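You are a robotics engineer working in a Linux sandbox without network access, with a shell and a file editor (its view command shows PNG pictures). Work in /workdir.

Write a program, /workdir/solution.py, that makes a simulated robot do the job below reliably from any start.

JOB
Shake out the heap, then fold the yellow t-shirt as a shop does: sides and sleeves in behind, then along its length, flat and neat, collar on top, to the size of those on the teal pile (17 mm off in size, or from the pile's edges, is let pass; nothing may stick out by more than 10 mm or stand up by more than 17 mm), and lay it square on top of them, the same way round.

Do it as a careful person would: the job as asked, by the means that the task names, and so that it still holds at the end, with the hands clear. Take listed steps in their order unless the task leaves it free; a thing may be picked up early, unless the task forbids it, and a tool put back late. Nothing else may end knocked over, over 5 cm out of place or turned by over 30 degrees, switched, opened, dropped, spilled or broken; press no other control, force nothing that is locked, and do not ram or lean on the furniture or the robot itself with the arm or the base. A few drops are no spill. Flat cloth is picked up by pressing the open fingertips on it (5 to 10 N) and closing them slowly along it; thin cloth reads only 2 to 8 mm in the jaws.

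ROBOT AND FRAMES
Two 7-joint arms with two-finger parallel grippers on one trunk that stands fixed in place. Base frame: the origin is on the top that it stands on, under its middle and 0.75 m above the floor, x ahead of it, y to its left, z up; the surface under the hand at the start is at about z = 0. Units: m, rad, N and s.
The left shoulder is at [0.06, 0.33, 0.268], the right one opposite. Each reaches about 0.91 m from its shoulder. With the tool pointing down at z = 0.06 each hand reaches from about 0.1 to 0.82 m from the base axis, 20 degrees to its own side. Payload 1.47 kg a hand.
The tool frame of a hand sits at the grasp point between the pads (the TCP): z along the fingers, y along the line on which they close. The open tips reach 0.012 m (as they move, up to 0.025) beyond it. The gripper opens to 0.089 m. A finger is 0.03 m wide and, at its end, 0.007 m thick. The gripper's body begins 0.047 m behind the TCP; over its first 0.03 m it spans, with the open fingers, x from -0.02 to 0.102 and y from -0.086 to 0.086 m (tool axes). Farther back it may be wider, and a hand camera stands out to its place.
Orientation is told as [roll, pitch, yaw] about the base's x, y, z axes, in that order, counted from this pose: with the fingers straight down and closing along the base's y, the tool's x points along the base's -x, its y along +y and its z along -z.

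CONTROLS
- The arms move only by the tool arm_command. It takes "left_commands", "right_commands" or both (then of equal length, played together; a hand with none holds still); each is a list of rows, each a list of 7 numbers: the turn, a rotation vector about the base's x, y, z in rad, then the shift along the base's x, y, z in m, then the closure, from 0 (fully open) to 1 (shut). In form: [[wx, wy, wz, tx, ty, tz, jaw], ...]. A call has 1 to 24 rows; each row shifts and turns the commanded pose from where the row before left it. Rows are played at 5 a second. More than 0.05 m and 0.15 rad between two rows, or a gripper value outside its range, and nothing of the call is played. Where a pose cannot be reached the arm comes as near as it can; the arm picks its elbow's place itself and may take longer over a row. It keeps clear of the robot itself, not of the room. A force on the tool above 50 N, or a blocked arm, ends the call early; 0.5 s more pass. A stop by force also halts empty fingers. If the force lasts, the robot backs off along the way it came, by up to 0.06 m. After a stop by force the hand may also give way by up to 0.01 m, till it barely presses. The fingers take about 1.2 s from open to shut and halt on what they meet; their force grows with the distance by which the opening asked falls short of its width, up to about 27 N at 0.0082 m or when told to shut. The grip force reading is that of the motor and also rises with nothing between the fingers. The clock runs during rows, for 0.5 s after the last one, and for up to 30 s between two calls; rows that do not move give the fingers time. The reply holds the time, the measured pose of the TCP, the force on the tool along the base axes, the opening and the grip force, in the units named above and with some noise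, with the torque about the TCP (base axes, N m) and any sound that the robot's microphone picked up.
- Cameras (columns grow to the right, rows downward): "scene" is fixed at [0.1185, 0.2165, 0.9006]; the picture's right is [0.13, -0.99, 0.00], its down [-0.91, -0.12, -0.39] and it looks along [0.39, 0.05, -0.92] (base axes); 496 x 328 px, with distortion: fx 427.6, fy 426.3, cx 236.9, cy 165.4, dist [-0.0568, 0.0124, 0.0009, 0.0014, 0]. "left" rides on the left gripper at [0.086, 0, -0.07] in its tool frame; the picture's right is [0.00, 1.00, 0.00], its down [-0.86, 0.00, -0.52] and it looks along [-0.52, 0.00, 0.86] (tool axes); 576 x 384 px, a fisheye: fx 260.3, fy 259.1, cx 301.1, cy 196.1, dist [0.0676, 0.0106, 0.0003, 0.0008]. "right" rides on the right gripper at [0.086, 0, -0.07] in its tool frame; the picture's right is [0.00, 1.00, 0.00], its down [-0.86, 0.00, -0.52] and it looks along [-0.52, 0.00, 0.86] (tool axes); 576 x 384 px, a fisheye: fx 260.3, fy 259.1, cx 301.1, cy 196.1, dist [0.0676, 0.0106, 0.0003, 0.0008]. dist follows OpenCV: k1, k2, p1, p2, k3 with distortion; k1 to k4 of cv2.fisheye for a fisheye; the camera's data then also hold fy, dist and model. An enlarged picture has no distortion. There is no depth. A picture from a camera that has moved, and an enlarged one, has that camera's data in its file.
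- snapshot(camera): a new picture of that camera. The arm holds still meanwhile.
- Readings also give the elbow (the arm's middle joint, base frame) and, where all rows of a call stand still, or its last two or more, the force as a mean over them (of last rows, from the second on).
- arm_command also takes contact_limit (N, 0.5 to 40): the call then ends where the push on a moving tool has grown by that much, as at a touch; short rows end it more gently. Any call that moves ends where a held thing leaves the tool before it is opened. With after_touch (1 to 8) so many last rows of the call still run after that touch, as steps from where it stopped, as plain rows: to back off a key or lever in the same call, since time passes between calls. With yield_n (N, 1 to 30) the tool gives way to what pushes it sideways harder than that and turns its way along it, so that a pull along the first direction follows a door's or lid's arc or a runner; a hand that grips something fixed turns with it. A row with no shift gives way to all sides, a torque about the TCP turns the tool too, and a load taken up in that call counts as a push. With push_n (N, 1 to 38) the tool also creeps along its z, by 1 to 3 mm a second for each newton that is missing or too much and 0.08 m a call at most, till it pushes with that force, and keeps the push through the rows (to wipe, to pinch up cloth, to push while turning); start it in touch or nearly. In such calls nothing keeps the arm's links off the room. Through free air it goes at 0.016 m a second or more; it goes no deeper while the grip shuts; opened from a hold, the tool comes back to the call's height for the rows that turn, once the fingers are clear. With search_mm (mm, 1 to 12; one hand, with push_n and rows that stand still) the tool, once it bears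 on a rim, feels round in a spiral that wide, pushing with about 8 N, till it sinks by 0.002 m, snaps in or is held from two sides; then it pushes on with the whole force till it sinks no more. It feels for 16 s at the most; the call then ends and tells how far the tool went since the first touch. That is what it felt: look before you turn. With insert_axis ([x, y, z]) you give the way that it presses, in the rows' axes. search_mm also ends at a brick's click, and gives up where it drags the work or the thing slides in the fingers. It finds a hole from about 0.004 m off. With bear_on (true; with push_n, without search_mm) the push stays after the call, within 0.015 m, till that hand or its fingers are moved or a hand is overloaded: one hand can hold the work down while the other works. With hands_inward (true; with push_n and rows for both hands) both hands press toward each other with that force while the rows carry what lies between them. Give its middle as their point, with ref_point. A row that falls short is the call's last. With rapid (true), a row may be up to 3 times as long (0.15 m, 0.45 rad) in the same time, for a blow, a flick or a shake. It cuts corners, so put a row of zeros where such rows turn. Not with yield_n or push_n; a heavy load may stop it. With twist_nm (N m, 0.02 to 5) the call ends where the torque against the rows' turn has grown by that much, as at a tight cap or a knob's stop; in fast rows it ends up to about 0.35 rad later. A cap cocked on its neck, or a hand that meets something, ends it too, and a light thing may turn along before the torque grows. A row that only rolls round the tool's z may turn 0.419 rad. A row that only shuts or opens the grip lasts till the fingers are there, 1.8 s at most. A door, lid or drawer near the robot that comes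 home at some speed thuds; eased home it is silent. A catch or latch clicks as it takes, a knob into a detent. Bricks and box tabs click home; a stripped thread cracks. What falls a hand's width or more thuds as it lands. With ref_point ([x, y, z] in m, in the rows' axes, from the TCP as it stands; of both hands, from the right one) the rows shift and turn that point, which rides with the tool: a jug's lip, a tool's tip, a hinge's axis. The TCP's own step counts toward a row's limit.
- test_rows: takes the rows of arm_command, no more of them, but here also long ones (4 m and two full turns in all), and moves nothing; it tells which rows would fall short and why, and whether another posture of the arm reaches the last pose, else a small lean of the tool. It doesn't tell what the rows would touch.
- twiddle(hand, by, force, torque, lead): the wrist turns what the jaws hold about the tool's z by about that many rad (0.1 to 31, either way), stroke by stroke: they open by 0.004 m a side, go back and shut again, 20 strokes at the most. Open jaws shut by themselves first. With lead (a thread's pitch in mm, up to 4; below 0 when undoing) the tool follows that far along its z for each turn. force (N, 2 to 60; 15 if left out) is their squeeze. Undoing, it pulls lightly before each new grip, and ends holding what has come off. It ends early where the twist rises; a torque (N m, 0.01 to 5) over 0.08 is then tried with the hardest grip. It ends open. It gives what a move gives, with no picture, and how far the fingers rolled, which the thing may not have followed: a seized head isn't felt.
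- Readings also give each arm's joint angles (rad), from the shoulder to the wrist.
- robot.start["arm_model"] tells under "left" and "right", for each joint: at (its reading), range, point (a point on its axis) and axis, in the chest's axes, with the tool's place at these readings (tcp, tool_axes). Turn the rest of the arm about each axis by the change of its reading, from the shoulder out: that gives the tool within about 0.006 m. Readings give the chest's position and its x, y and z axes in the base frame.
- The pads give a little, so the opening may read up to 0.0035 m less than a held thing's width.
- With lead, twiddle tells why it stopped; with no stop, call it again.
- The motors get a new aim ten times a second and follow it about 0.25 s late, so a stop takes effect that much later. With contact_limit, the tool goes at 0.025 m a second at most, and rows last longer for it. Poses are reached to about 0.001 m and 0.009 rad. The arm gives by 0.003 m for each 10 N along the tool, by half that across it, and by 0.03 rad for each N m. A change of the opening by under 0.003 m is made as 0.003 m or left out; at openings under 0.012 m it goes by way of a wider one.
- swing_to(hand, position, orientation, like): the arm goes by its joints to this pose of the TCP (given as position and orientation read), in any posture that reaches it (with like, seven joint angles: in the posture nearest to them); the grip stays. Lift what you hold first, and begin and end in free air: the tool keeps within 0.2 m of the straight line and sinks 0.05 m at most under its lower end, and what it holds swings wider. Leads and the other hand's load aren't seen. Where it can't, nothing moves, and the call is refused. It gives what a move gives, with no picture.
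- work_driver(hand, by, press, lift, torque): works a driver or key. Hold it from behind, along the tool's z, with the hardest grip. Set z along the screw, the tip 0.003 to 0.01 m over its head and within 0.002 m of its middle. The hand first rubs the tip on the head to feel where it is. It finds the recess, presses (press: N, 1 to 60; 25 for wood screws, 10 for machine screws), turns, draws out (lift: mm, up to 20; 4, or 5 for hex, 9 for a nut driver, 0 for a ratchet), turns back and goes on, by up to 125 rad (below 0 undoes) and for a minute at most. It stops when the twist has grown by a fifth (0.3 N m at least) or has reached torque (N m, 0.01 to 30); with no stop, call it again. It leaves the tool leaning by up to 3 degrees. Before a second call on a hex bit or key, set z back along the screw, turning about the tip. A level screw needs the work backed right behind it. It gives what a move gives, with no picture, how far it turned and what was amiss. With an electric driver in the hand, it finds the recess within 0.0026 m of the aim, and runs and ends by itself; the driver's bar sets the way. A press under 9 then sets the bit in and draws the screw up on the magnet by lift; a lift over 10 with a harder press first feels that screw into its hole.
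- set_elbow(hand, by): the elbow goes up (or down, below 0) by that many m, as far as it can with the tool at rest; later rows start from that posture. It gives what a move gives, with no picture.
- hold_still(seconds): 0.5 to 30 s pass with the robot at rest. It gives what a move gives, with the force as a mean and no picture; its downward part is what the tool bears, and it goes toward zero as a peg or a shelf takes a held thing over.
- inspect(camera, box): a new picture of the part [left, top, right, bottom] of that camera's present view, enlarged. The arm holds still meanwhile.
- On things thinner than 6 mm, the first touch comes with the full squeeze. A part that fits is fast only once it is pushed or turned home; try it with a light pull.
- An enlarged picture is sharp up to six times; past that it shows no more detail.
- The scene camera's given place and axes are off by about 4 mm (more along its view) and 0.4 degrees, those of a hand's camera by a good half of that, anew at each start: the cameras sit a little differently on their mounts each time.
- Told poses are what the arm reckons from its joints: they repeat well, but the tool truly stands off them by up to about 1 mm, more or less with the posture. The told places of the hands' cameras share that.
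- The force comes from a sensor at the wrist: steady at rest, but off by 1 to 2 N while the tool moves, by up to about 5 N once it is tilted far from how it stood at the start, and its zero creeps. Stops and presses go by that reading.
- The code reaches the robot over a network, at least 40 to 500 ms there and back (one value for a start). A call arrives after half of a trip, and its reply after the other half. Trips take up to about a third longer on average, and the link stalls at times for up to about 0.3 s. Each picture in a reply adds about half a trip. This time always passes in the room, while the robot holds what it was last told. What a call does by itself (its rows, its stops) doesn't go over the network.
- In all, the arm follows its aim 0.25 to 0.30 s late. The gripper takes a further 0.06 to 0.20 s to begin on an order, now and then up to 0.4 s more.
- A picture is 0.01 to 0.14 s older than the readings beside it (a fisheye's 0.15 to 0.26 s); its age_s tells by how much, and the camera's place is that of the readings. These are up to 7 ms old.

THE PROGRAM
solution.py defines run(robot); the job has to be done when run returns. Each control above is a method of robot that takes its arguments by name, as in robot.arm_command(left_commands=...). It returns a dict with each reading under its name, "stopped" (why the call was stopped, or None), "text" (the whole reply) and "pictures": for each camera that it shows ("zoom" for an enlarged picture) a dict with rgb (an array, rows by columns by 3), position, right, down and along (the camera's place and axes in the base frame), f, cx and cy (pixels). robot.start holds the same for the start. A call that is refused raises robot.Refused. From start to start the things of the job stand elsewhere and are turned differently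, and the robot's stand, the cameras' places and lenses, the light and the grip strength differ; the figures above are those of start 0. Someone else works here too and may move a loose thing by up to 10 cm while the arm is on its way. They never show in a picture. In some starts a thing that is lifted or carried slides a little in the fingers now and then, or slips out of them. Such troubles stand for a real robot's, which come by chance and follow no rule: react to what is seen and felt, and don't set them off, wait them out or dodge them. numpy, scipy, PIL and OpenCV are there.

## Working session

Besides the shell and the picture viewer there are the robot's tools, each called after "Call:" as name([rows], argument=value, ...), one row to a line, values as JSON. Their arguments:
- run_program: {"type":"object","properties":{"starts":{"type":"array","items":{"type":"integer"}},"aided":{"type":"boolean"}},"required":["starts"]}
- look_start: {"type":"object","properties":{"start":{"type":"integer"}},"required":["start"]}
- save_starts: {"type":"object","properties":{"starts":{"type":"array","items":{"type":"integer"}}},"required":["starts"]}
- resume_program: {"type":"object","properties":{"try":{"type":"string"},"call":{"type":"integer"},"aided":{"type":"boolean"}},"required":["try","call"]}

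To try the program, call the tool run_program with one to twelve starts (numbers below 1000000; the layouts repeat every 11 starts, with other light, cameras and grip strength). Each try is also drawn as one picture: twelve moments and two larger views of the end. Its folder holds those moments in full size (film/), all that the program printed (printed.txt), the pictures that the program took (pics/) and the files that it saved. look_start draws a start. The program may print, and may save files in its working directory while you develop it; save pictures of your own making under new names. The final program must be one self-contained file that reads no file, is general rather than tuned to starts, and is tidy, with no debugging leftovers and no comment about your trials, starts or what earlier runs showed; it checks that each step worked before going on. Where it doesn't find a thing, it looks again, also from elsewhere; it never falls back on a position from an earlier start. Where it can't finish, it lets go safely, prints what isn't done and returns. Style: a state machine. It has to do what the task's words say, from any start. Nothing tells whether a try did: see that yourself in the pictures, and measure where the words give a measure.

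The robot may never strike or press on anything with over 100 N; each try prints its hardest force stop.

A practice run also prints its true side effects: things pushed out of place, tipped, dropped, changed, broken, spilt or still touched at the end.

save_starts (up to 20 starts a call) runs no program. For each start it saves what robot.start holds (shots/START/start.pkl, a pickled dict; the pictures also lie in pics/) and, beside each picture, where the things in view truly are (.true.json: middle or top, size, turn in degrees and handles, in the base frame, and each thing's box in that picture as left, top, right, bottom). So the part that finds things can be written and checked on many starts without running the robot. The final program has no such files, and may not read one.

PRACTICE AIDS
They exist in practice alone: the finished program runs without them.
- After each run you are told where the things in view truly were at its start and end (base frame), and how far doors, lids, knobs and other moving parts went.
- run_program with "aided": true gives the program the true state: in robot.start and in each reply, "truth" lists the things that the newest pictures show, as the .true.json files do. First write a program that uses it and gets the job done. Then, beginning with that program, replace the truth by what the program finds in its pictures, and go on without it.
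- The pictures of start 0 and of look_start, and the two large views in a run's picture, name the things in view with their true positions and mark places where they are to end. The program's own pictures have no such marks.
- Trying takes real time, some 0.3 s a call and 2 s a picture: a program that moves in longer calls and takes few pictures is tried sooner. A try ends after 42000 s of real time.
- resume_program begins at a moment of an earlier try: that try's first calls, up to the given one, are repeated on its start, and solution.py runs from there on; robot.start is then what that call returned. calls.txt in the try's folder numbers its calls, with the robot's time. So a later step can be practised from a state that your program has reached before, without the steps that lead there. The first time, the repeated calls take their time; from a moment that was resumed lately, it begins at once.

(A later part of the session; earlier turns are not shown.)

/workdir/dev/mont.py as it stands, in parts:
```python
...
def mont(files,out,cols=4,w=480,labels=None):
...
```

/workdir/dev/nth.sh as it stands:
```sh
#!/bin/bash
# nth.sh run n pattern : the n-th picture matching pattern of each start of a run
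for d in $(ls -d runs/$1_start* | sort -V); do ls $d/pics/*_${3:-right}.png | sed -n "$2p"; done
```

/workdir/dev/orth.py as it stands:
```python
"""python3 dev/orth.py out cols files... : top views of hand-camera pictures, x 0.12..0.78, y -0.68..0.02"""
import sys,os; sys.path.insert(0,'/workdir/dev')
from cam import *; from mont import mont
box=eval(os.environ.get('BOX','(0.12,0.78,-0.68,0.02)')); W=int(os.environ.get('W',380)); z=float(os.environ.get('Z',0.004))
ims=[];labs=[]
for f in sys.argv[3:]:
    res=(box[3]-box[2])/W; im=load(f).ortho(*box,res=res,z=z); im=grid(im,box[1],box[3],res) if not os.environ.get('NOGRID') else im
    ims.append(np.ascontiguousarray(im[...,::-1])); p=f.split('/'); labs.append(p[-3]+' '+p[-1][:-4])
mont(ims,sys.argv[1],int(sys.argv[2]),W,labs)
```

Call:
run_program(starts=[0,1,2,3,4,5,7,8,9,10,11,12], aided=true)

```text
start 0: the program ran to its end; ended at 114 s after 48 calls; force stops 0; side effects: none; picture: runs/009_start0/film.png
truly, at the start (base frame, m): yellow t-shirt middle [0.442, 0.291, 0.032], its own corners (two of the hem, then the upper outer ends) [[0.461, 0.368, 0.001], [0.447, 0.297, 0.001], [0.333, 0.273, 0.001], [0.532, 0.321, 0.001]], the middle of its top edge [0.396, 0.218, 0.005], 21% lying open; folded teal t-shirt middle [0.214, 0.06, 0.031], turned -91.0 degrees; folded teal t-shirt middle [0.218, 0.058, 0.01], turned -91.0 degrees
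truly, at the end (base frame, m): yellow t-shirt middle [0.348, -0.272, 0.02], its own corners (two of the hem, then the upper outer ends) [[0.305, -0.301, 0.032], [0.303, -0.336, 0.01], [0.361, -0.311, 0.009], [0.26, -0.261, 0.017]], the middle of its top edge [0.421, -0.193, 0.005], 22% lying open; folded teal t-shirt middle [0.214, 0.06, 0.031], turned -91.0 degrees; folded teal t-shirt middle [0.218, 0.058, 0.01], turned -91.0 degrees

start 1: the program ran to its end; ended at 118 s after 48 calls; force stops 0; side effects: none; picture: runs/009_start1/film.png
truly, at the start (base frame, m): yellow t-shirt middle [0.497, 0.276, 0.032], its own corners (two of the hem, then the upper outer ends) [[0.49, 0.355, 0.001], [0.501, 0.283, 0.001], [0.4, 0.224, 0.001], [0.573, 0.334, 0.001]], the middle of its top edge [0.477, 0.192, 0.005], 21% lying open; folded teal t-shirt middle [0.2, 0.134, 0.031], turned -78.0 degrees; folded teal t-shirt middle [0.206, 0.139, 0.01], turned -78.0 degrees
truly, at the end (base frame, m): yellow t-shirt middle [0.175, 0.199, 0.048], its own corners (two of the hem, then the upper outer ends) [[0.019, 0.077, 0.006], [0.132, 0.129, 0.046], [0.149, 0.195, 0.043], [0.249, 0.178, 0.06]], the middle of its top edge [0.154, 0.288, 0.011], 25% lying open; folded teal t-shirt middle [0.2, 0.134, 0.031], turned -78.0 degrees
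OFF 16 left [-0.199 -0.509 -0.113 -0.001  0.293  0.061  0.   ]
OFF 16 right [-0.121 -0.041 -0.244  0.197 -0.099  0.244  0.   ]
OFF 29 left [-0.001  0.03   0.006 -0.096 -0.005  0.004  0.   ]
OFF 30 left [-0.     0.007  0.044 -0.026 -0.002 -0.004  0.   ]
OFF 30 right [ 0.001  0.     0.025  0.    -0.005 -0.001  0.   ]

start 2: the program ran to its end; ended at 103 s after 48 calls; force stops 0; side effects: none; picture: runs/009_start2/film.png
truly, at the start (base frame, m): yellow t-shirt middle [0.495, 0.302, 0.032], its own corners (two of the hem, then the upper outer ends) [[0.503, 0.381, 0.001], [0.499, 0.308, 0.001], [0.389, 0.269, 0.001], [0.579, 0.343, 0.001]], the middle of its top edge [0.459, 0.223, 0.005], 21% lying open; folded teal t-shirt middle [0.206, 0.067, 0.031], turned -76.0 degrees; folded teal t-shirt middle [0.212, 0.071, 0.01], turned -76.0 degrees
truly, at the end (base frame, m): yellow t-shirt middle [0.131, 0.073, 0.05], its own corners (two of the hem, then the upper outer ends) [[0.206, 0.159, 0.042], [0.2, 0.127, 0.052], [0.188, -0.048, 0.001], [0.095, 0.068, 0.06]], the middle of its top edge [0.22, 0.093, 0.054], 28% lying open; folded teal t-shirt middle [0.206, 0.067, 0.031], turned -76.0 degrees; folded teal t-shirt middle [0.212, 0.071, 0.01], turned -76.0 degrees
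OFF 29 left [-0.002  0.021  0.003 -0.074 -0.004  0.003  0.   ]
OFF 43 left [-0.067 -0.018  0.053  0.004  0.228  0.126  0.   ]
OFF 43 right [-0.086 -0.022  0.073  0.     0.335  0.085  0.   ]

start 3: the program ran to its end; ended at 101 s after 40 calls; force stops 0; side effects: none; picture: runs/009_start3/film.png
truly, at the start (base frame, m): yellow t-shirt middle [0.467, 0.27, 0.032], its own corners (two of the hem, then the upper outer ends) [[0.433, 0.342, 0.001], [0.468, 0.277, 0.001], [0.393, 0.187, 0.001], [0.518, 0.349, 0.001]], the middle of its top edge [0.477, 0.183, 0.005], 20% lying open; letter tray middle [0.625, 0.29, 0.614], turned -90.0 degrees; folded teal t-shirt middle [0.21, 0.049, 0.031], turned -60.0 degrees; folded teal t-shirt middle [0.214, 0.046, 0.01], turned -60.0 degrees
truly, at the end (base frame, m): yellow t-shirt middle [0.383, -0.273, 0.022], its own corners (two of the hem, then the upper outer ends) [[0.354, -0.315, 0.028], [0.396, -0.327, 0.016], [0.392, -0.317, 0.012], [0.323, -0.291, 0.003]], the middle of its top edge [0.399, -0.175, 0.002], 20% lying open; folded teal t-shirt middle [0.21, 0.049, 0.031], turned -60.0 degrees; folded teal t-shirt middle [0.214, 0.046, 0.01], turned -60.0 degrees; letter tray middle [0.625, 0.29, 0.614], turned -90.0 degrees

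start 4: the program ran to its end; ended at 111 s after 48 calls; force stops 0; side effects: none; picture: runs/009_start4/film.png
truly, at the start (base frame, m): yellow t-shirt middle [0.501, 0.291, 0.032], its own corners (two of the hem, then the upper outer ends) [[0.516, 0.369, 0.001], [0.506, 0.296, 0.001], [0.394, 0.267, 0.001], [0.589, 0.325, 0.001]], the middle of its top edge [0.459, 0.215, 0.005], 21% lying open; folded teal t-shirt middle [0.235, 0.075, 0.031], turned -57.0 degrees; folded teal t-shirt middle [0.238, 0.073, 0.01], turned -57.0 degrees
truly, at the end (base frame, m): yellow t-shirt middle [0.22, 0.062, 0.052], its own corners (two of the hem, then the upper outer ends) [[0.286, 0.193, 0.04], [0.348, 0.085, 0.052], [0.243, 0.092, 0.047], [0.232, -0.004, 0.069]], the middle of its top edge [0.283, 0.133, 0.053], 29% lying open; folded teal t-shirt middle [0.235, 0.075, 0.031], turned -57.0 degrees
OFF 16 left [-0.197 -0.519 -0.111  0.002  0.294  0.06   0.   ]
OFF 16 right [-0.121 -0.031 -0.244  0.205 -0.124  0.233  0.   ]

start 5: the program ran to its end; ended at 113 s after 48 calls; force stops 0; side effects: none; picture: runs/009_start5/film.png
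truly, at the start (base frame, m): yellow t-shirt middle [0.502, 0.26, 0.032], its own corners (two of the hem, then the upper outer ends) [[0.527, 0.335, 0.001], [0.507, 0.265, 0.001], [0.392, 0.251, 0.001], [0.593, 0.282, 0.001]], the middle of its top edge [0.449, 0.191, 0.005], 20% lying open; folded teal t-shirt middle [0.228, 0.081, 0.031], turned -90.0 degrees; folded teal t-shirt middle [0.233, 0.08, 0.01], turned -90.0 degrees; letter e tile middle [0.575, 0.388, 0.626], turned -90.0 degrees; letter a tile middle [0.575, 0.339, 0.626], turned -90.0 degrees; letter k tile middle [0.625, 0.388, 0.626], turned 90.0 degrees; letter o tile middle [0.625, 0.339, 0.626], turned -90.0 degrees; letter tray middle [0.625, 0.29, 0.614], turned -90.0 degrees
truly, at the end (base frame, m): yellow t-shirt middle [0.215, -0.001, 0.048], its own corners (two of the hem, then the upper outer ends) [[0.145, 0.096, 0.043], [0.322, -0.006, 0.04], [0.25, -0.008, 0.065], [0.24, 0.055, 0.048]], the middle of its top edge [0.306, -0.032, 0.058], 23% lying open; folded teal t-shirt middle [0.228, 0.081, 0.031], turned -90.0 degrees; folded teal t-shirt middle [0.233, 0.08, 0.01], turned -90.0 degrees; letter a tile middle [0.575, 0.339, 0.626], turned -90.0 degrees; letter e tile middle [0.575, 0.388, 0.626], turned -90.0 degrees; letter tray middle [0.625, 0.29, 0.614], turned -90.0 degrees; letter o tile middle [0.625, 0.339, 0.626], turned -90.0 degrees; letter k tile middle [0.625, 0.388, 0.626], turned 90.0 degrees
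STOP 25 stopped in row 19 (left hand): the held thing left the tool; the commanded pose is now the

start 7: the program ran to its end; ended at 103 s after 48 calls; force stops 0; side effects: none; picture: runs/009_start7/film.png
truly, at the start (base frame, m): yellow t-shirt middle [0.52, 0.322, 0.032], its own corners (two of the hem, then the upper outer ends) [[0.505, 0.4, 0.001], [0.522, 0.329, 0.001], [0.428, 0.261, 0.001], [0.589, 0.387, 0.001]], the middle of its top edge [0.508, 0.236, 0.005], 20% lying open; cookie stamp block middle [0.625, 0.02, 0.632], turned -90.0 degrees; folded teal t-shirt middle [0.214, 0.094, 0.031], turned -76.0 degrees; folded teal t-shirt middle [0.219, 0.098, 0.01], turned -76.0 degrees; letter tray middle [0.625, 0.29, 0.614], turned -90.0 degrees
truly, at the end (base frame, m): yellow t-shirt middle [0.351, -0.284, 0.019], its own corners (two of the hem, then the upper outer ends) [[0.296, -0.321, 0.029], [0.33, -0.327, 0.022], [0.367, -0.399, 0.004], [0.269, -0.299, 0.008]], the middle of its top edge [0.38, -0.164, 0.005], 23% lying open; folded teal t-shirt middle [0.214, 0.094, 0.031], turned -76.0 degrees; folded teal t-shirt middle [0.219, 0.098, 0.01], turned -76.0 degrees; letter tray middle [0.625, 0.29, 0.614], turned -90.0 degrees

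start 8: the program ran to its end; ended at 97 s after 40 calls; force stops 0; side effects: none; picture: runs/009_start8/film.png
truly, at the start (base frame, m): yellow t-shirt middle [0.46, 0.289, 0.032], its own corners (two of the hem, then the upper outer ends) [[0.453, 0.368, 0.001], [0.464, 0.296, 0.001], [0.363, 0.237, 0.001], [0.536, 0.347, 0.001]], the middle of its top edge [0.44, 0.205, 0.005], 21% lying open; folded teal t-shirt middle [0.2, 0.062, 0.031], turned -76.0 degrees; folded teal t-shirt middle [0.206, 0.066, 0.01], turned -76.0 degrees
truly, at the end (base frame, m): yellow t-shirt middle [0.371, -0.276, 0.019], its own corners (two of the hem, then the upper outer ends) [[0.346, -0.316, 0.034], [0.35, -0.334, 0.029], [0.386, -0.323, 0.006], [0.29, -0.284, 0.008]], the middle of its top edge [0.402, -0.163, 0.004], 23% lying open; folded teal t-shirt middle [0.2, 0.062, 0.031], turned -76.0 degrees; folded teal t-shirt middle [0.206, 0.066, 0.01], turned -76.0 degrees

start 9: the program ran to its end; ended at 110 s after 48 calls; force stops 0; side effects: none; picture: runs/009_start9/film.png
truly, at the start (base frame, m): yellow t-shirt middle [0.498, 0.285, 0.032], its own corners (two of the hem, then the upper outer ends) [[0.499, 0.364, 0.001], [0.502, 0.291, 0.001], [0.396, 0.242, 0.001], [0.578, 0.334, 0.001]], the middle of its top edge [0.47, 0.202, 0.005], 20% lying open; folded teal t-shirt middle [0.229, 0.044, 0.031], turned -79.0 degrees; folded teal t-shirt middle [0.235, 0.049, 0.01], turned -79.0 degrees
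truly, at the end (base frame, m): yellow t-shirt middle [0.353, -0.295, 0.018], its own corners (two of the hem, then the upper outer ends) [[0.305, -0.304, 0.013], [0.357, -0.339, 0.019], [0.357, -0.356, 0.001], [0.236, -0.312, 0.011]], the middle of its top edge [0.402, -0.191, 0.002], 25% lying open; folded teal t-shirt middle [0.229, 0.044, 0.031], turned -79.0 degrees; folded teal t-shirt middle [0.235, 0.049, 0.01], turned -79.0 degrees

start 10: the program ran to its end; ended at 110 s after 48 calls; force stops 0; side effects: none; picture: runs/009_start10/film.png
truly, at the start (base frame, m): yellow t-shirt middle [0.51, 0.271, 0.032], its own corners (two of the hem, then the upper outer ends) [[0.51, 0.35, 0.001], [0.514, 0.277, 0.001], [0.409, 0.226, 0.001], [0.59, 0.321, 0.001]], the middle of its top edge [0.483, 0.188, 0.005], 21% lying open; folded teal t-shirt middle [0.258, 0.041, 0.031], turned -121.0 degrees; folded teal t-shirt middle [0.258, 0.042, 0.01], turned -121.0 degrees
truly, at the end (base frame, m): yellow t-shirt middle [0.233, 0.043, 0.053], its own corners (two of the hem, then the upper outer ends) [[0.253, -0.043, 0.047], [0.286, -0.052, 0.05], [0.265, -0.011, 0.064], [0.28, 0.146, 0.04]], the middle of its top edge [0.338, -0.013, 0.044], 33% lying open; folded teal t-shirt middle [0.258, 0.041, 0.031], turned -121.0 degrees

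start 11: the program ran to its end; ended at 110 s after 48 calls; force stops 0; side effects: none; picture: runs/009_start11/film.png
truly, at the start (base frame, m): yellow t-shirt middle [0.442, 0.292, 0.032], its own corners (two of the hem, then the upper outer ends) [[0.461, 0.369, 0.001], [0.447, 0.297, 0.001], [0.333, 0.274, 0.001], [0.532, 0.321, 0.001]], the middle of its top edge [0.395, 0.218, 0.005], 21% lying open; letter v tile middle [0.575, 0.192, 0.626], turned -90.0 degrees; folded teal t-shirt middle [0.214, 0.06, 0.031], turned -91.0 degrees; folded teal t-shirt middle [0.218, 0.058, 0.01], turned -91.0 degrees; letter tray middle [0.625, 0.29, 0.614], turned -90.0 degrees
truly, at the end (base frame, m): yellow t-shirt middle [0.362, -0.303, 0.019], its own corners (two of the hem, then the upper outer ends) [[0.304, -0.326, 0.027], [0.349, -0.35, 0.029], [0.338, -0.37, 0.004], [0.297, -0.313, 0.008]], the middle of its top edge [0.36, -0.168, 0.002], 21% lying open; folded teal t-shirt middle [0.214, 0.06, 0.031], turned -91.0 degrees; letter tray middle [0.625, 0.29, 0.614], turned -90.0 degrees
OFF 29 left [-0.     0.013  0.003 -0.047 -0.002 -0.003  0.   ]
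OFF 43 left [-0.07   0.     0.052  0.001  0.283 -0.003  0.   ]
OFF 43 right [-0.084  0.002  0.068  0.018  0.326 -0.009  0.   ]

start 12: the program crashed; ended at 70 s after 33 calls; force stops 0; side effects: child tee is still touched; picture: runs/009_start12/film.png
truly, at the start (base frame, m): yellow t-shirt middle [0.497, 0.276, 0.032], its own corners (two of the hem, then the upper outer ends) [[0.491, 0.355, 0.001], [0.501, 0.283, 0.001], [0.4, 0.224, 0.001], [0.573, 0.333, 0.001]], the middle of its top edge [0.477, 0.192, 0.005], 21% lying open; folded teal t-shirt middle [0.2, 0.133, 0.031], turned -78.0 degrees; folded teal t-shirt middle [0.206, 0.139, 0.01], turned -78.0 degrees; letter tray middle [0.625, 0.29, 0.614], turned -90.0 degrees; letter e tile middle [0.575, 0.241, 0.626], turned -90.0 degrees
truly, at the end (base frame, m): yellow t-shirt middle [0.514, -0.089, 0.054], its own corners (two of the hem, then the upper outer ends) [[0.347, -0.263, 0.002], [0.518, -0.173, 0.002], [0.621, -0.053, 0.099], [0.571, -0.096, 0.013]], the middle of its top edge [0.507, 0.009, 0.129], 38% lying open; folded teal t-shirt middle [0.2, 0.133, 0.031], turned -78.0 degrees; folded teal t-shirt middle [0.206, 0.139, 0.01], turned -78.0 degrees
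OFF 31 left [ 0.202 -0.198 -0.313  0.758 -0.021  0.182  0.   ]
OFF 31 right [ 0.291 -0.131 -0.309  0.762 -0.058  0.137  0.   ]
Traceback (most recent call last):
  File "solution.py", line 294, in run
    if i%4==3: zlay(a,*S,pile,V)
               ~~~~^^^^^^^^^^^^^
  File "solution.py", line 279, in zlay
    a.move(both(F,0.04,t0),both(F-0.12*d,0.19,t0,0.3),both(F-0.25*d,0.38,t0,0.7),both((0.36,-0.03),0.47,(t0+th)/2,0.3),{**both(E,0.47,th,0.2),'n':3}); stamp(a,'strip high'); shot(a,'left','hang'); shot(a,'right'); shot(a,'scene')
    ~~~~~~^^^^^^^^^^^^^^^^^^^^^^^^^^^^^^^^^^^^^^^^^^^^^^^^^^^^^^^^^^^^^^^^^^^^^^^^^^^^^^^^^^^^^^^^^^^^^^^^^^^^^^^^^^^^^^^^^^^^^^^^^^^^^^^^^^^^^^^^^^^
  File "solution.py", line 79, in move
    s.last=s.robot.arm_command(**cmd,**opt); st=s.last['stopped']; s.n+=1
           ~~~~~~~~~~~~~~~~~~~^^^^^^^^^^^^^
Refused: row 1 steps farther than a row can; nothing moved
```

```bash
cd /workdir; ls runs/009_start0/pics | grep png | tr '\n' ' '; BOX="(0.12,0.78,-0.58,0.18)" python3 dev/orth.py view/s2.png 4 $(dev/nth.sh 009 5); BOX="(0.12,0.78,-0.5,0.26)" python3 dev/orth.py view/s3.png 4 $(dev/nth.sh 009 8)
```

```text
000_left.png 000_right.png 000_scene.png 002_left.png 003_right.png 013_right.png 019_right.png 024_right.png 027_left.png 028_right.png 032_left.png 033_right.png 038_right.png 044_left.png 045_right.png 050_right.png 056_left.png 057_right.png 062_right.png 063_scene.png 
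```

View /workdir/view/s2.png

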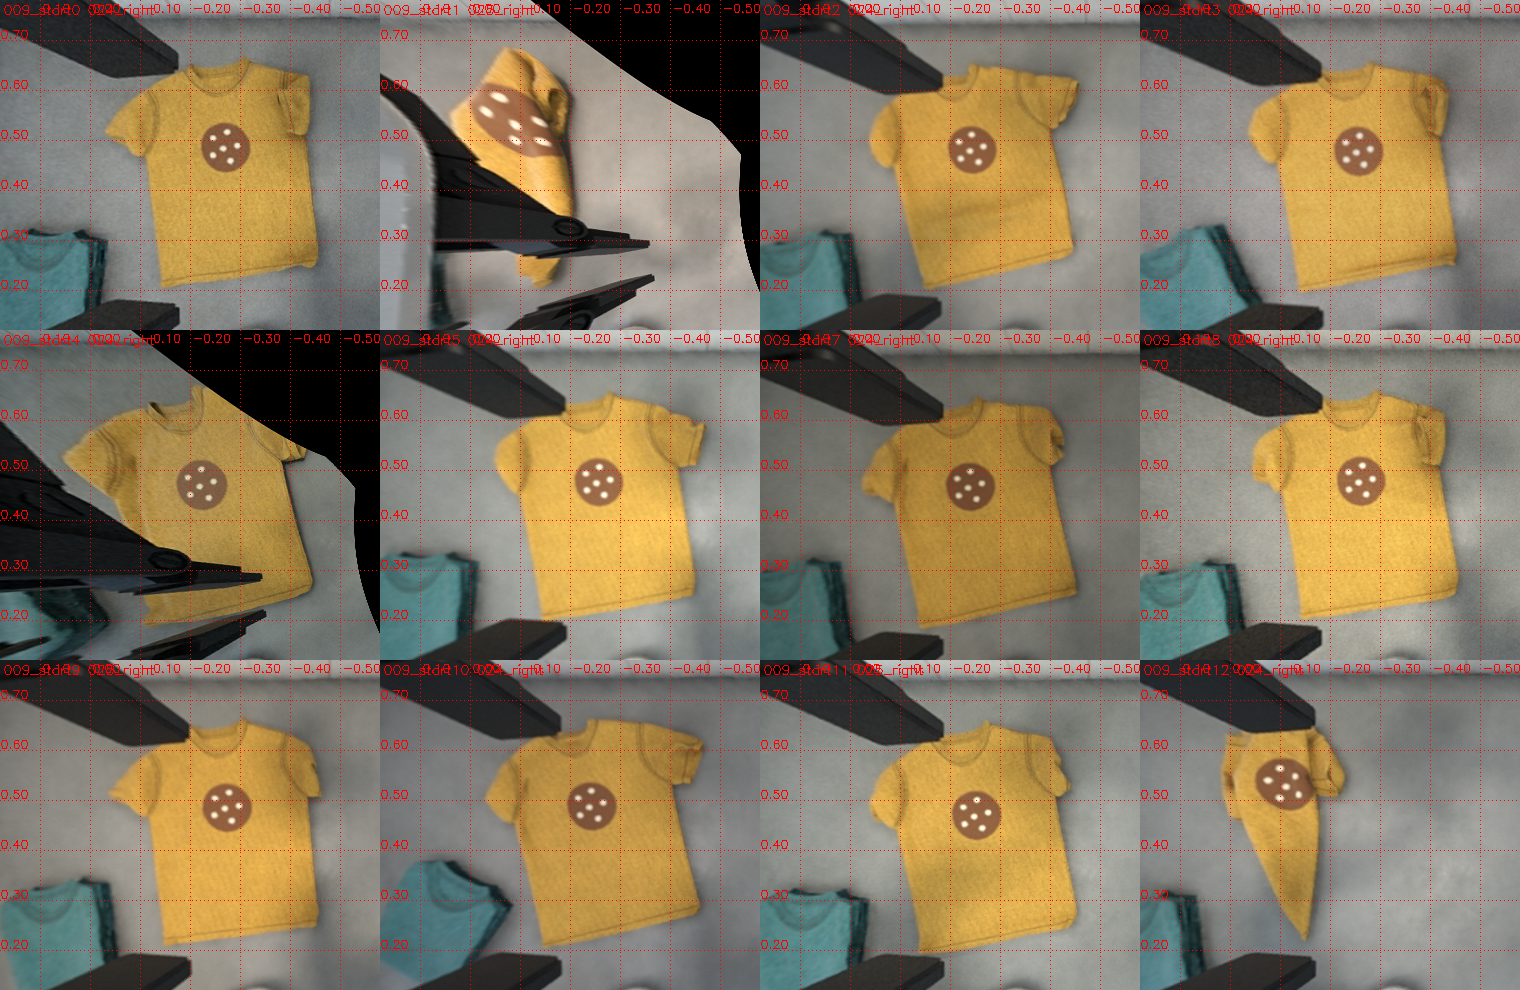

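View /workdir/view/s3.png

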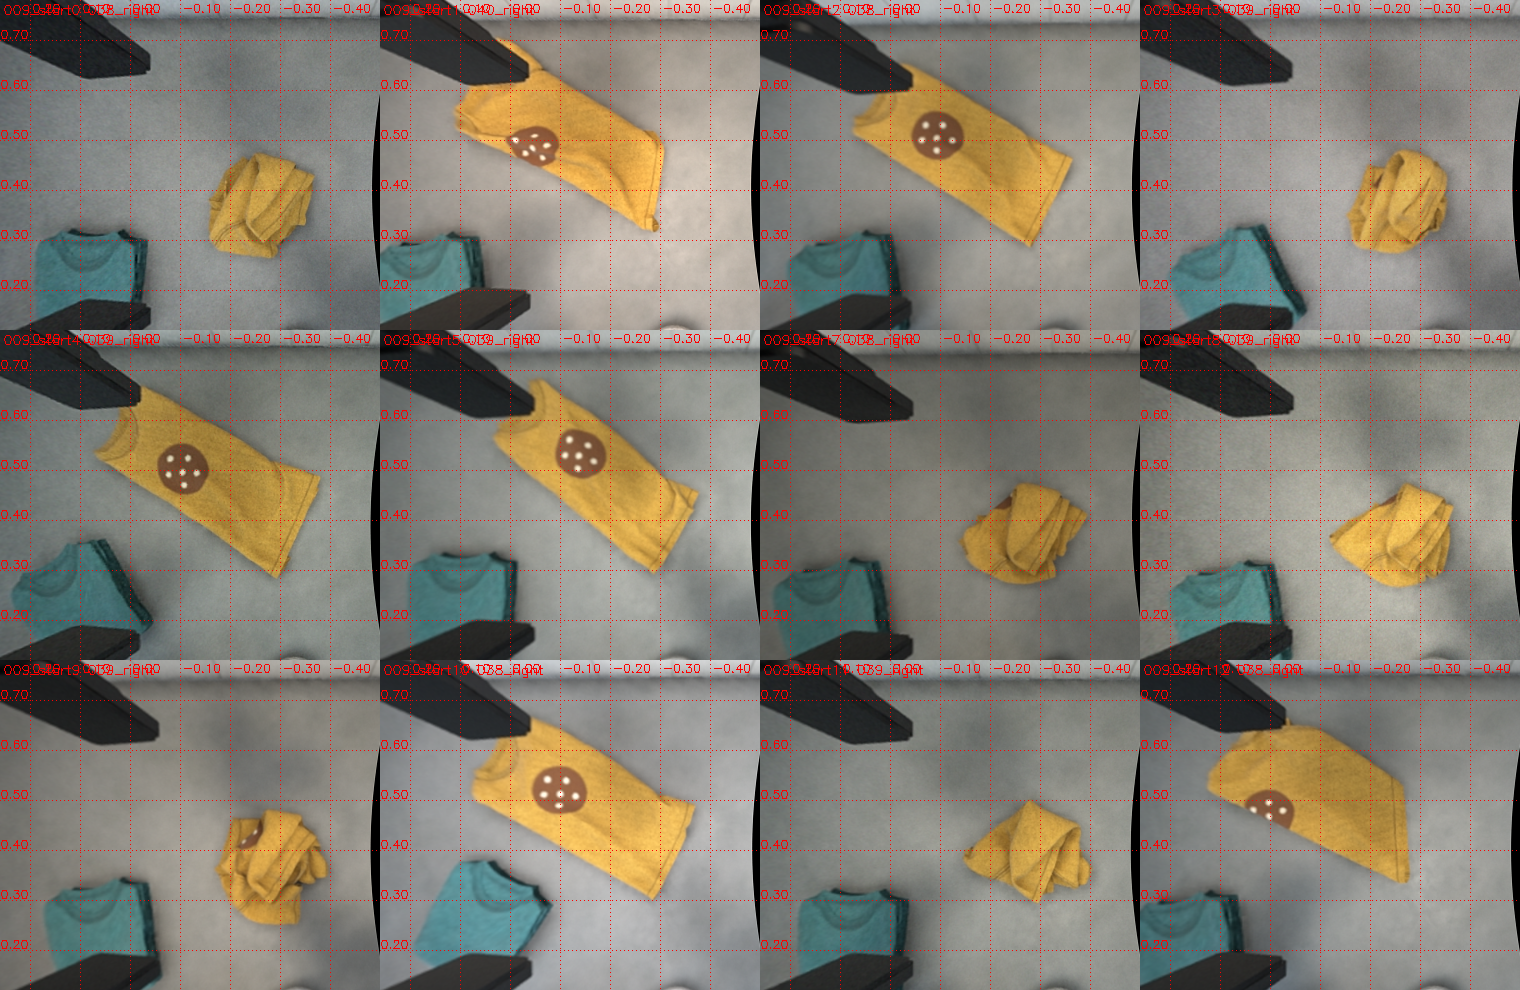

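```bash
cd /workdir; for s in 0 1 2 3 4 5 7 8 9 10 11 12; do echo -n "$s $(head -1 runs/009_start$s/log.txt | tr -d "'{} " | cut -c8-) "; grep -E "pinched" runs/009_start$s/log.txt | sed -E 's/.*pinched l [^f]*f\[[^,]*,[^,]*, ([^]]*)\] g0.0([0-9.]+) r \[([^]]*)\] f\[[^,]*,[^,]*, ([^]]*)\] g0.0([0-9.]+).*/\1:\2 \4:\5/' | tr '\n' '|'; echo;  done; grep -E "TRUTH S[12]" runs/009_start{0,2}/log.txt | cut -c1-170; grep -h "strip" runs/009_start{2,4,10}/log.txt | cut -c1-250
python3 - <<'E'
import sys,glob; sys.path.insert(0,'dev')
from cam import *; from mont import mont
ims=[];labs=[]
for s in (2,4,10):
    L=sorted(glob.glob(f'runs/009_start{s}/pics/*_left.png')); R=sorted(glob.glob(f'runs/009_start{s}/pics/*_right.png'))
    for f in (L[3],R[6],L[4],R[8]): ims.append(f)
mont(ims,'view/a.png',4,400)
E
BOX="(0.05,0.72,-0.42,0.25)" python3 dev/orth.py view/s4.png 4 $(for n in 10 12; do dev/nth.sh 009 $n | grep -E "start(2|4|5|10)/"; done)
```

```text
0 0inset:0.018,taut:0.0,gap:0.036,z:0.0005,sh:0.012,k:0.38,gap4:0.064,peel:1,out:1 1.9:036 3.2:044|4.2:024 6.9:036|0.3:000 10.0:036|0.2:000 0.1:000|-0.1:000 0.1:000|
1 1inset:0.008,taut:0.0,gap:0.05,z:0.0005,sh:0.012,k:0.38,gap4:0.044,peel:0,out:1 0.7:032 4.9:035|5.3:029 6.0:000|5.5:040 13.7:024|0.0:429 0.2:440|1.0:061 0.1:000|
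2 2inset:0.018,taut:0.003,gap:0.064,z:0.0005,sh:0.012,k:0.38,gap4:0.064,peel:1,out:1 2.6:033 5.4:048|3.3:056 9.9:019|3.9:037 10.8:048|2.8:059 2.3:059|3.1:041 8.3:041|
3 3inset:0.008,taut:0.003,gap:0.036,z:0.0005,sh:0.012,k:0.4,gap4:0.044,peel:0,out:1 3.0:035 4.8:035|4.3:029 7.2:040|0.1:000 9.6:053|0.0:000 1.2:000|
4 4inset:0.018,taut:0.0,gap:0.05,z:0.0005,sh:0.012,k:0.4,gap4:0.064,peel:0,out:1 1.9:035 4.2:035|4.1:039 5.8:031|1.0:016 10.9:047|2.6:066 3.3:070|4.3:066 4.4:043|
5 5inset:0.008,taut:0.0,gap:0.064,z:0.0005,sh:0.012,k:0.4,gap4:0.044,peel:1,out:1 2.9:032 3.8:040|4.3:032 6.3:040|3.3:013 7.1:052|0.3:016 2.5:049|0.1:000 2.8:065|
7 6inset:0.018,taut:0.003,gap:0.036,z:-0.001,sh:0.012,k:0.38,gap4:0.064,peel:1,out:1 2.4:036 3.0:036|4.1:053 4.4:032|2.5:000 11.9:044|-0.4:000 -0.1:000|-0.4:000 -0.4:000|
8 7inset:0.008,taut:0.003,gap:0.05,z:-0.001,sh:0.012,k:0.38,gap4:0.044,peel:0,out:1 3.1:036 5.4:044|4.1:036 7.7:036|2.8:000 14.3:044|0.2:000 -0.4:000|
9 8inset:0.018,taut:0.0,gap:0.064,z:-0.001,sh:0.012,k:0.38,gap4:0.064,peel:1,out:1 2.4:032 3.2:035|3.7:020 6.2:032|3.1:000 10.4:047|0.3:000 -0.6:000|0.3:000 -0.4:000|
10 9inset:0.008,taut:0.0,gap:0.036,z:-0.001,sh:0.012,k:0.4,gap4:0.044,peel:0,out:1 2.1:036 3.2:036|2.6:023 6.0:048|3.8:027 12.9:040|2.7:044 1.9:061|4.0:044 5.0:057|
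11 10inset:0.018,taut:0.003,gap:0.05,z:-0.001,sh:0.012,k:0.4,gap4:0.064,peel:0,out:1 2.5:039 3.7:036|5.4:036 6.1:036|4.1:000 10.8:039|0.0:000 0.0:000|-0.1:000 -0.1:000|
12 11inset:0.008,taut:0.003,gap:0.064,z:-0.001,sh:0.012,k:0.4,gap4:0.044,peel:1,out:1 0.9:031 5.0:031|2.2:012 6.1:000|6.8:074 14.1:016|8.5:074 3.5:035|
runs/009_start0/log.txt:  TRUTH S1 right [[0.368, -0.137, 0.002], [0.363, -0.447, 0.012], [0.636, -0.523, 0.003], [0.632, -0.09, 0.018]] neck [0.57, -0.296, 0.002] top 0.
runs/009_start0/log.txt:  TRUTH S2 right [[0.211, -0.141, 0.004], [0.257, -0.447, 0.011], [0.588, -0.385, 0.026], [0.509, -0.05, 0.009]] neck [0.645, -0.256, 0.002] top 0
runs/009_start2/log.txt:  TRUTH S1 right [[0.361, -0.152, 0.002], [0.4, -0.445, 0.002], [0.639, -0.507, 0.008], [0.626, -0.052, 0.021]] neck [0.56, -0.276, 0.002] top 0.0
runs/009_start2/log.txt:  TRUTH S2 right [[0.209, -0.151, 0.002], [0.281, -0.434, 0.002], [0.623, -0.45, 0.01], [0.484, -0.068, 0.014]] neck [0.635, -0.212, 0.002] top 0.
```

View /workdir/view/a.png

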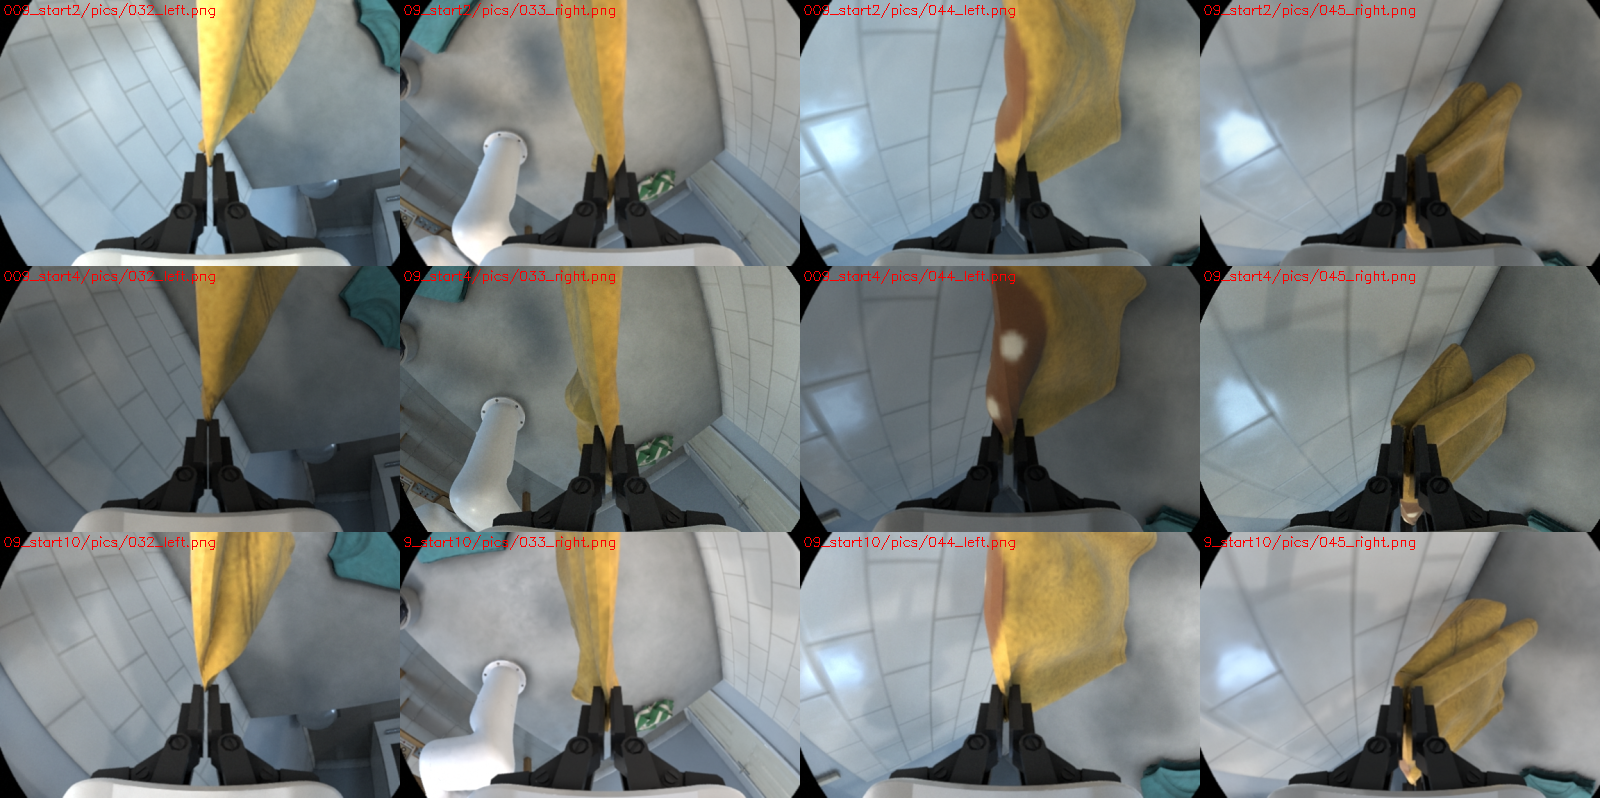

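View /workdir/view/s4.png

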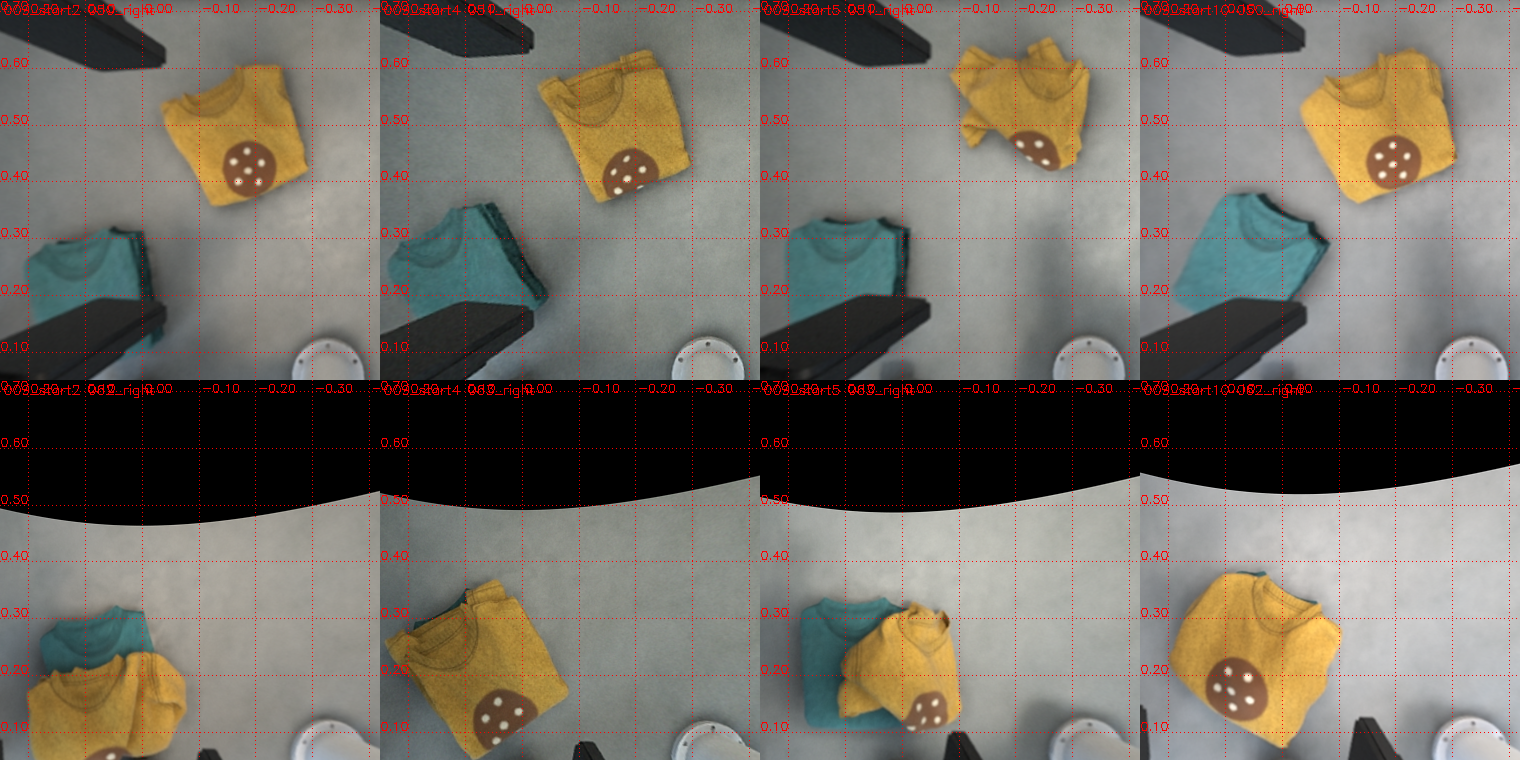

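```bash
cd /workdir; grep -h "pinched" runs/009_start{0,2,4}/log.txt | sed -n '2p;3p;7p;8p;12p;13p' | sed -E 's/f\[[^]]*\] g[0-9.]+//g; s/ q .*//' | cut -c14-; grep -hE "TRUTH (S3|S4|end right)" runs/009_start{2,4,10}/log.txt | cut -c1-200; cat runs/009_start1/calls.txt | sed -n '20,26p' | cut -c1-200
W=500 BOX="(0.26,0.72,-0.38,0.14)" NOGRID=1 python3 dev/orth.py view/s3.png 3 $(dev/nth.sh 009 8 | grep -E "start(2|4|10)/") $(dev/nth.sh 009 10 | grep -E "start(2|4|10)/")
```

```text
 #11] pinched l [0.366, -0.153, 0.002, -4.658, 0.004, -0.002]  r [0.38, -0.428, 0.002, -4.665, 0.004, 0.002] 
 #21] pinched l [0.625, -0.116, 0.001, -6.084, 0.117, 0.022]  r [0.235, -0.194, 0.005, -2.939, -0.23, -0.045] 
 #11] pinched l [0.366, -0.153, 0.002, -4.66, 0.002, -0.005]  r [0.38, -0.427, 0.002, -4.663, 0.004, 0.0] 
 #21] pinched l [0.625, -0.118, 0.004, -6.079, 0.117, 0.021]  r [0.235, -0.195, 0.005, -2.946, -0.232, -0.043] 
 #11] pinched l [0.365, -0.154, 0.001, -4.658, 0.002, 0.0]  r [0.38, -0.426, 0.002, -4.66, 0.009, 0.002] 
 #21] pinched l [0.625, -0.116, 0.001, -6.083, 0.118, 0.022]  r [0.234, -0.194, 0.005, -2.947, -0.229, -0.052] 
  TRUTH S3 right [[0.333, -0.306, 0.005], [0.415, -0.335, 0.002], [0.514, -0.02, 0.001], [0.579, -0.087, 0.016]] neck [0.591, 0.035, 0.002] top 0.027 open 0.53
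  TRUTH S4 right [[0.546, -0.053, 0.011], [0.595, -0.2, 0.006], [0.537, -0.153, 0.006], [0.526, -0.189, 0.015]] neck [0.571, -0.128, 0.004] top 0.041 open 0.3
  TRUTH end right [[0.206, 0.159, 0.042], [0.2, 0.127, 0.052], [0.188, -0.048, 0.001], [0.095, 0.068, 0.06]] neck [0.22, 0.093, 0.054] top 0.084 open 0.28
  TRUTH S3 right [[0.323, -0.324, 0.006], [0.443, -0.362, 0.002], [0.513, -0.04, 0.001], [0.583, -0.128, 0.02]] neck [0.572, 0.031, 0.002] top 0.029 open 0.53
  TRUTH S4 right [[0.58, -0.07, 0.006], [0.61, -0.188, 0.017], [0.513, -0.161, 0.005], [0.477, -0.251, 0.026]] neck [0.55, -0.127, 0.006] top 0.038 open 0.3
  TRUTH end right [[0.286, 0.193, 0.04], [0.348, 0.085, 0.052], [0.243, 0.092, 0.047], [0.232, -0.004, 0.069]] neck [0.283, 0.133, 0.053] top 0.078 open 0.29
  TRUTH S3 right [[0.341, -0.306, 0.004], [0.445, -0.345, 0.002], [0.523, -0.037, 0.005], [0.556, -0.054, 0.022]] neck [0.598, 0.036, 0.002] top 0.027 open 0.57
  TRUTH S4 right [[0.541, -0.085, 0.019], [0.605, -0.209, 0.013], [0.558, -0.195, 0.01], [0.512, -0.148, 0.013]] neck [0.59, -0.136, 0.004] top 0.041 open 0.32
  TRUTH end right [[0.253, -0.043, 0.047], [0.286, -0.052, 0.05], [0.265, -0.011, 0.064], [0.28, 0.146, 0.04]] neck [0.338, -0.013, 0.044] top 0.084 open 0.33
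20 52.0 s snapshot
21 52.8 s snapshot
22 56.4 s arm_command
23 60.5 s arm_command
24 60.9 s snapshot
25 61.6 s snapshot
26 66.6 s arm_command
```

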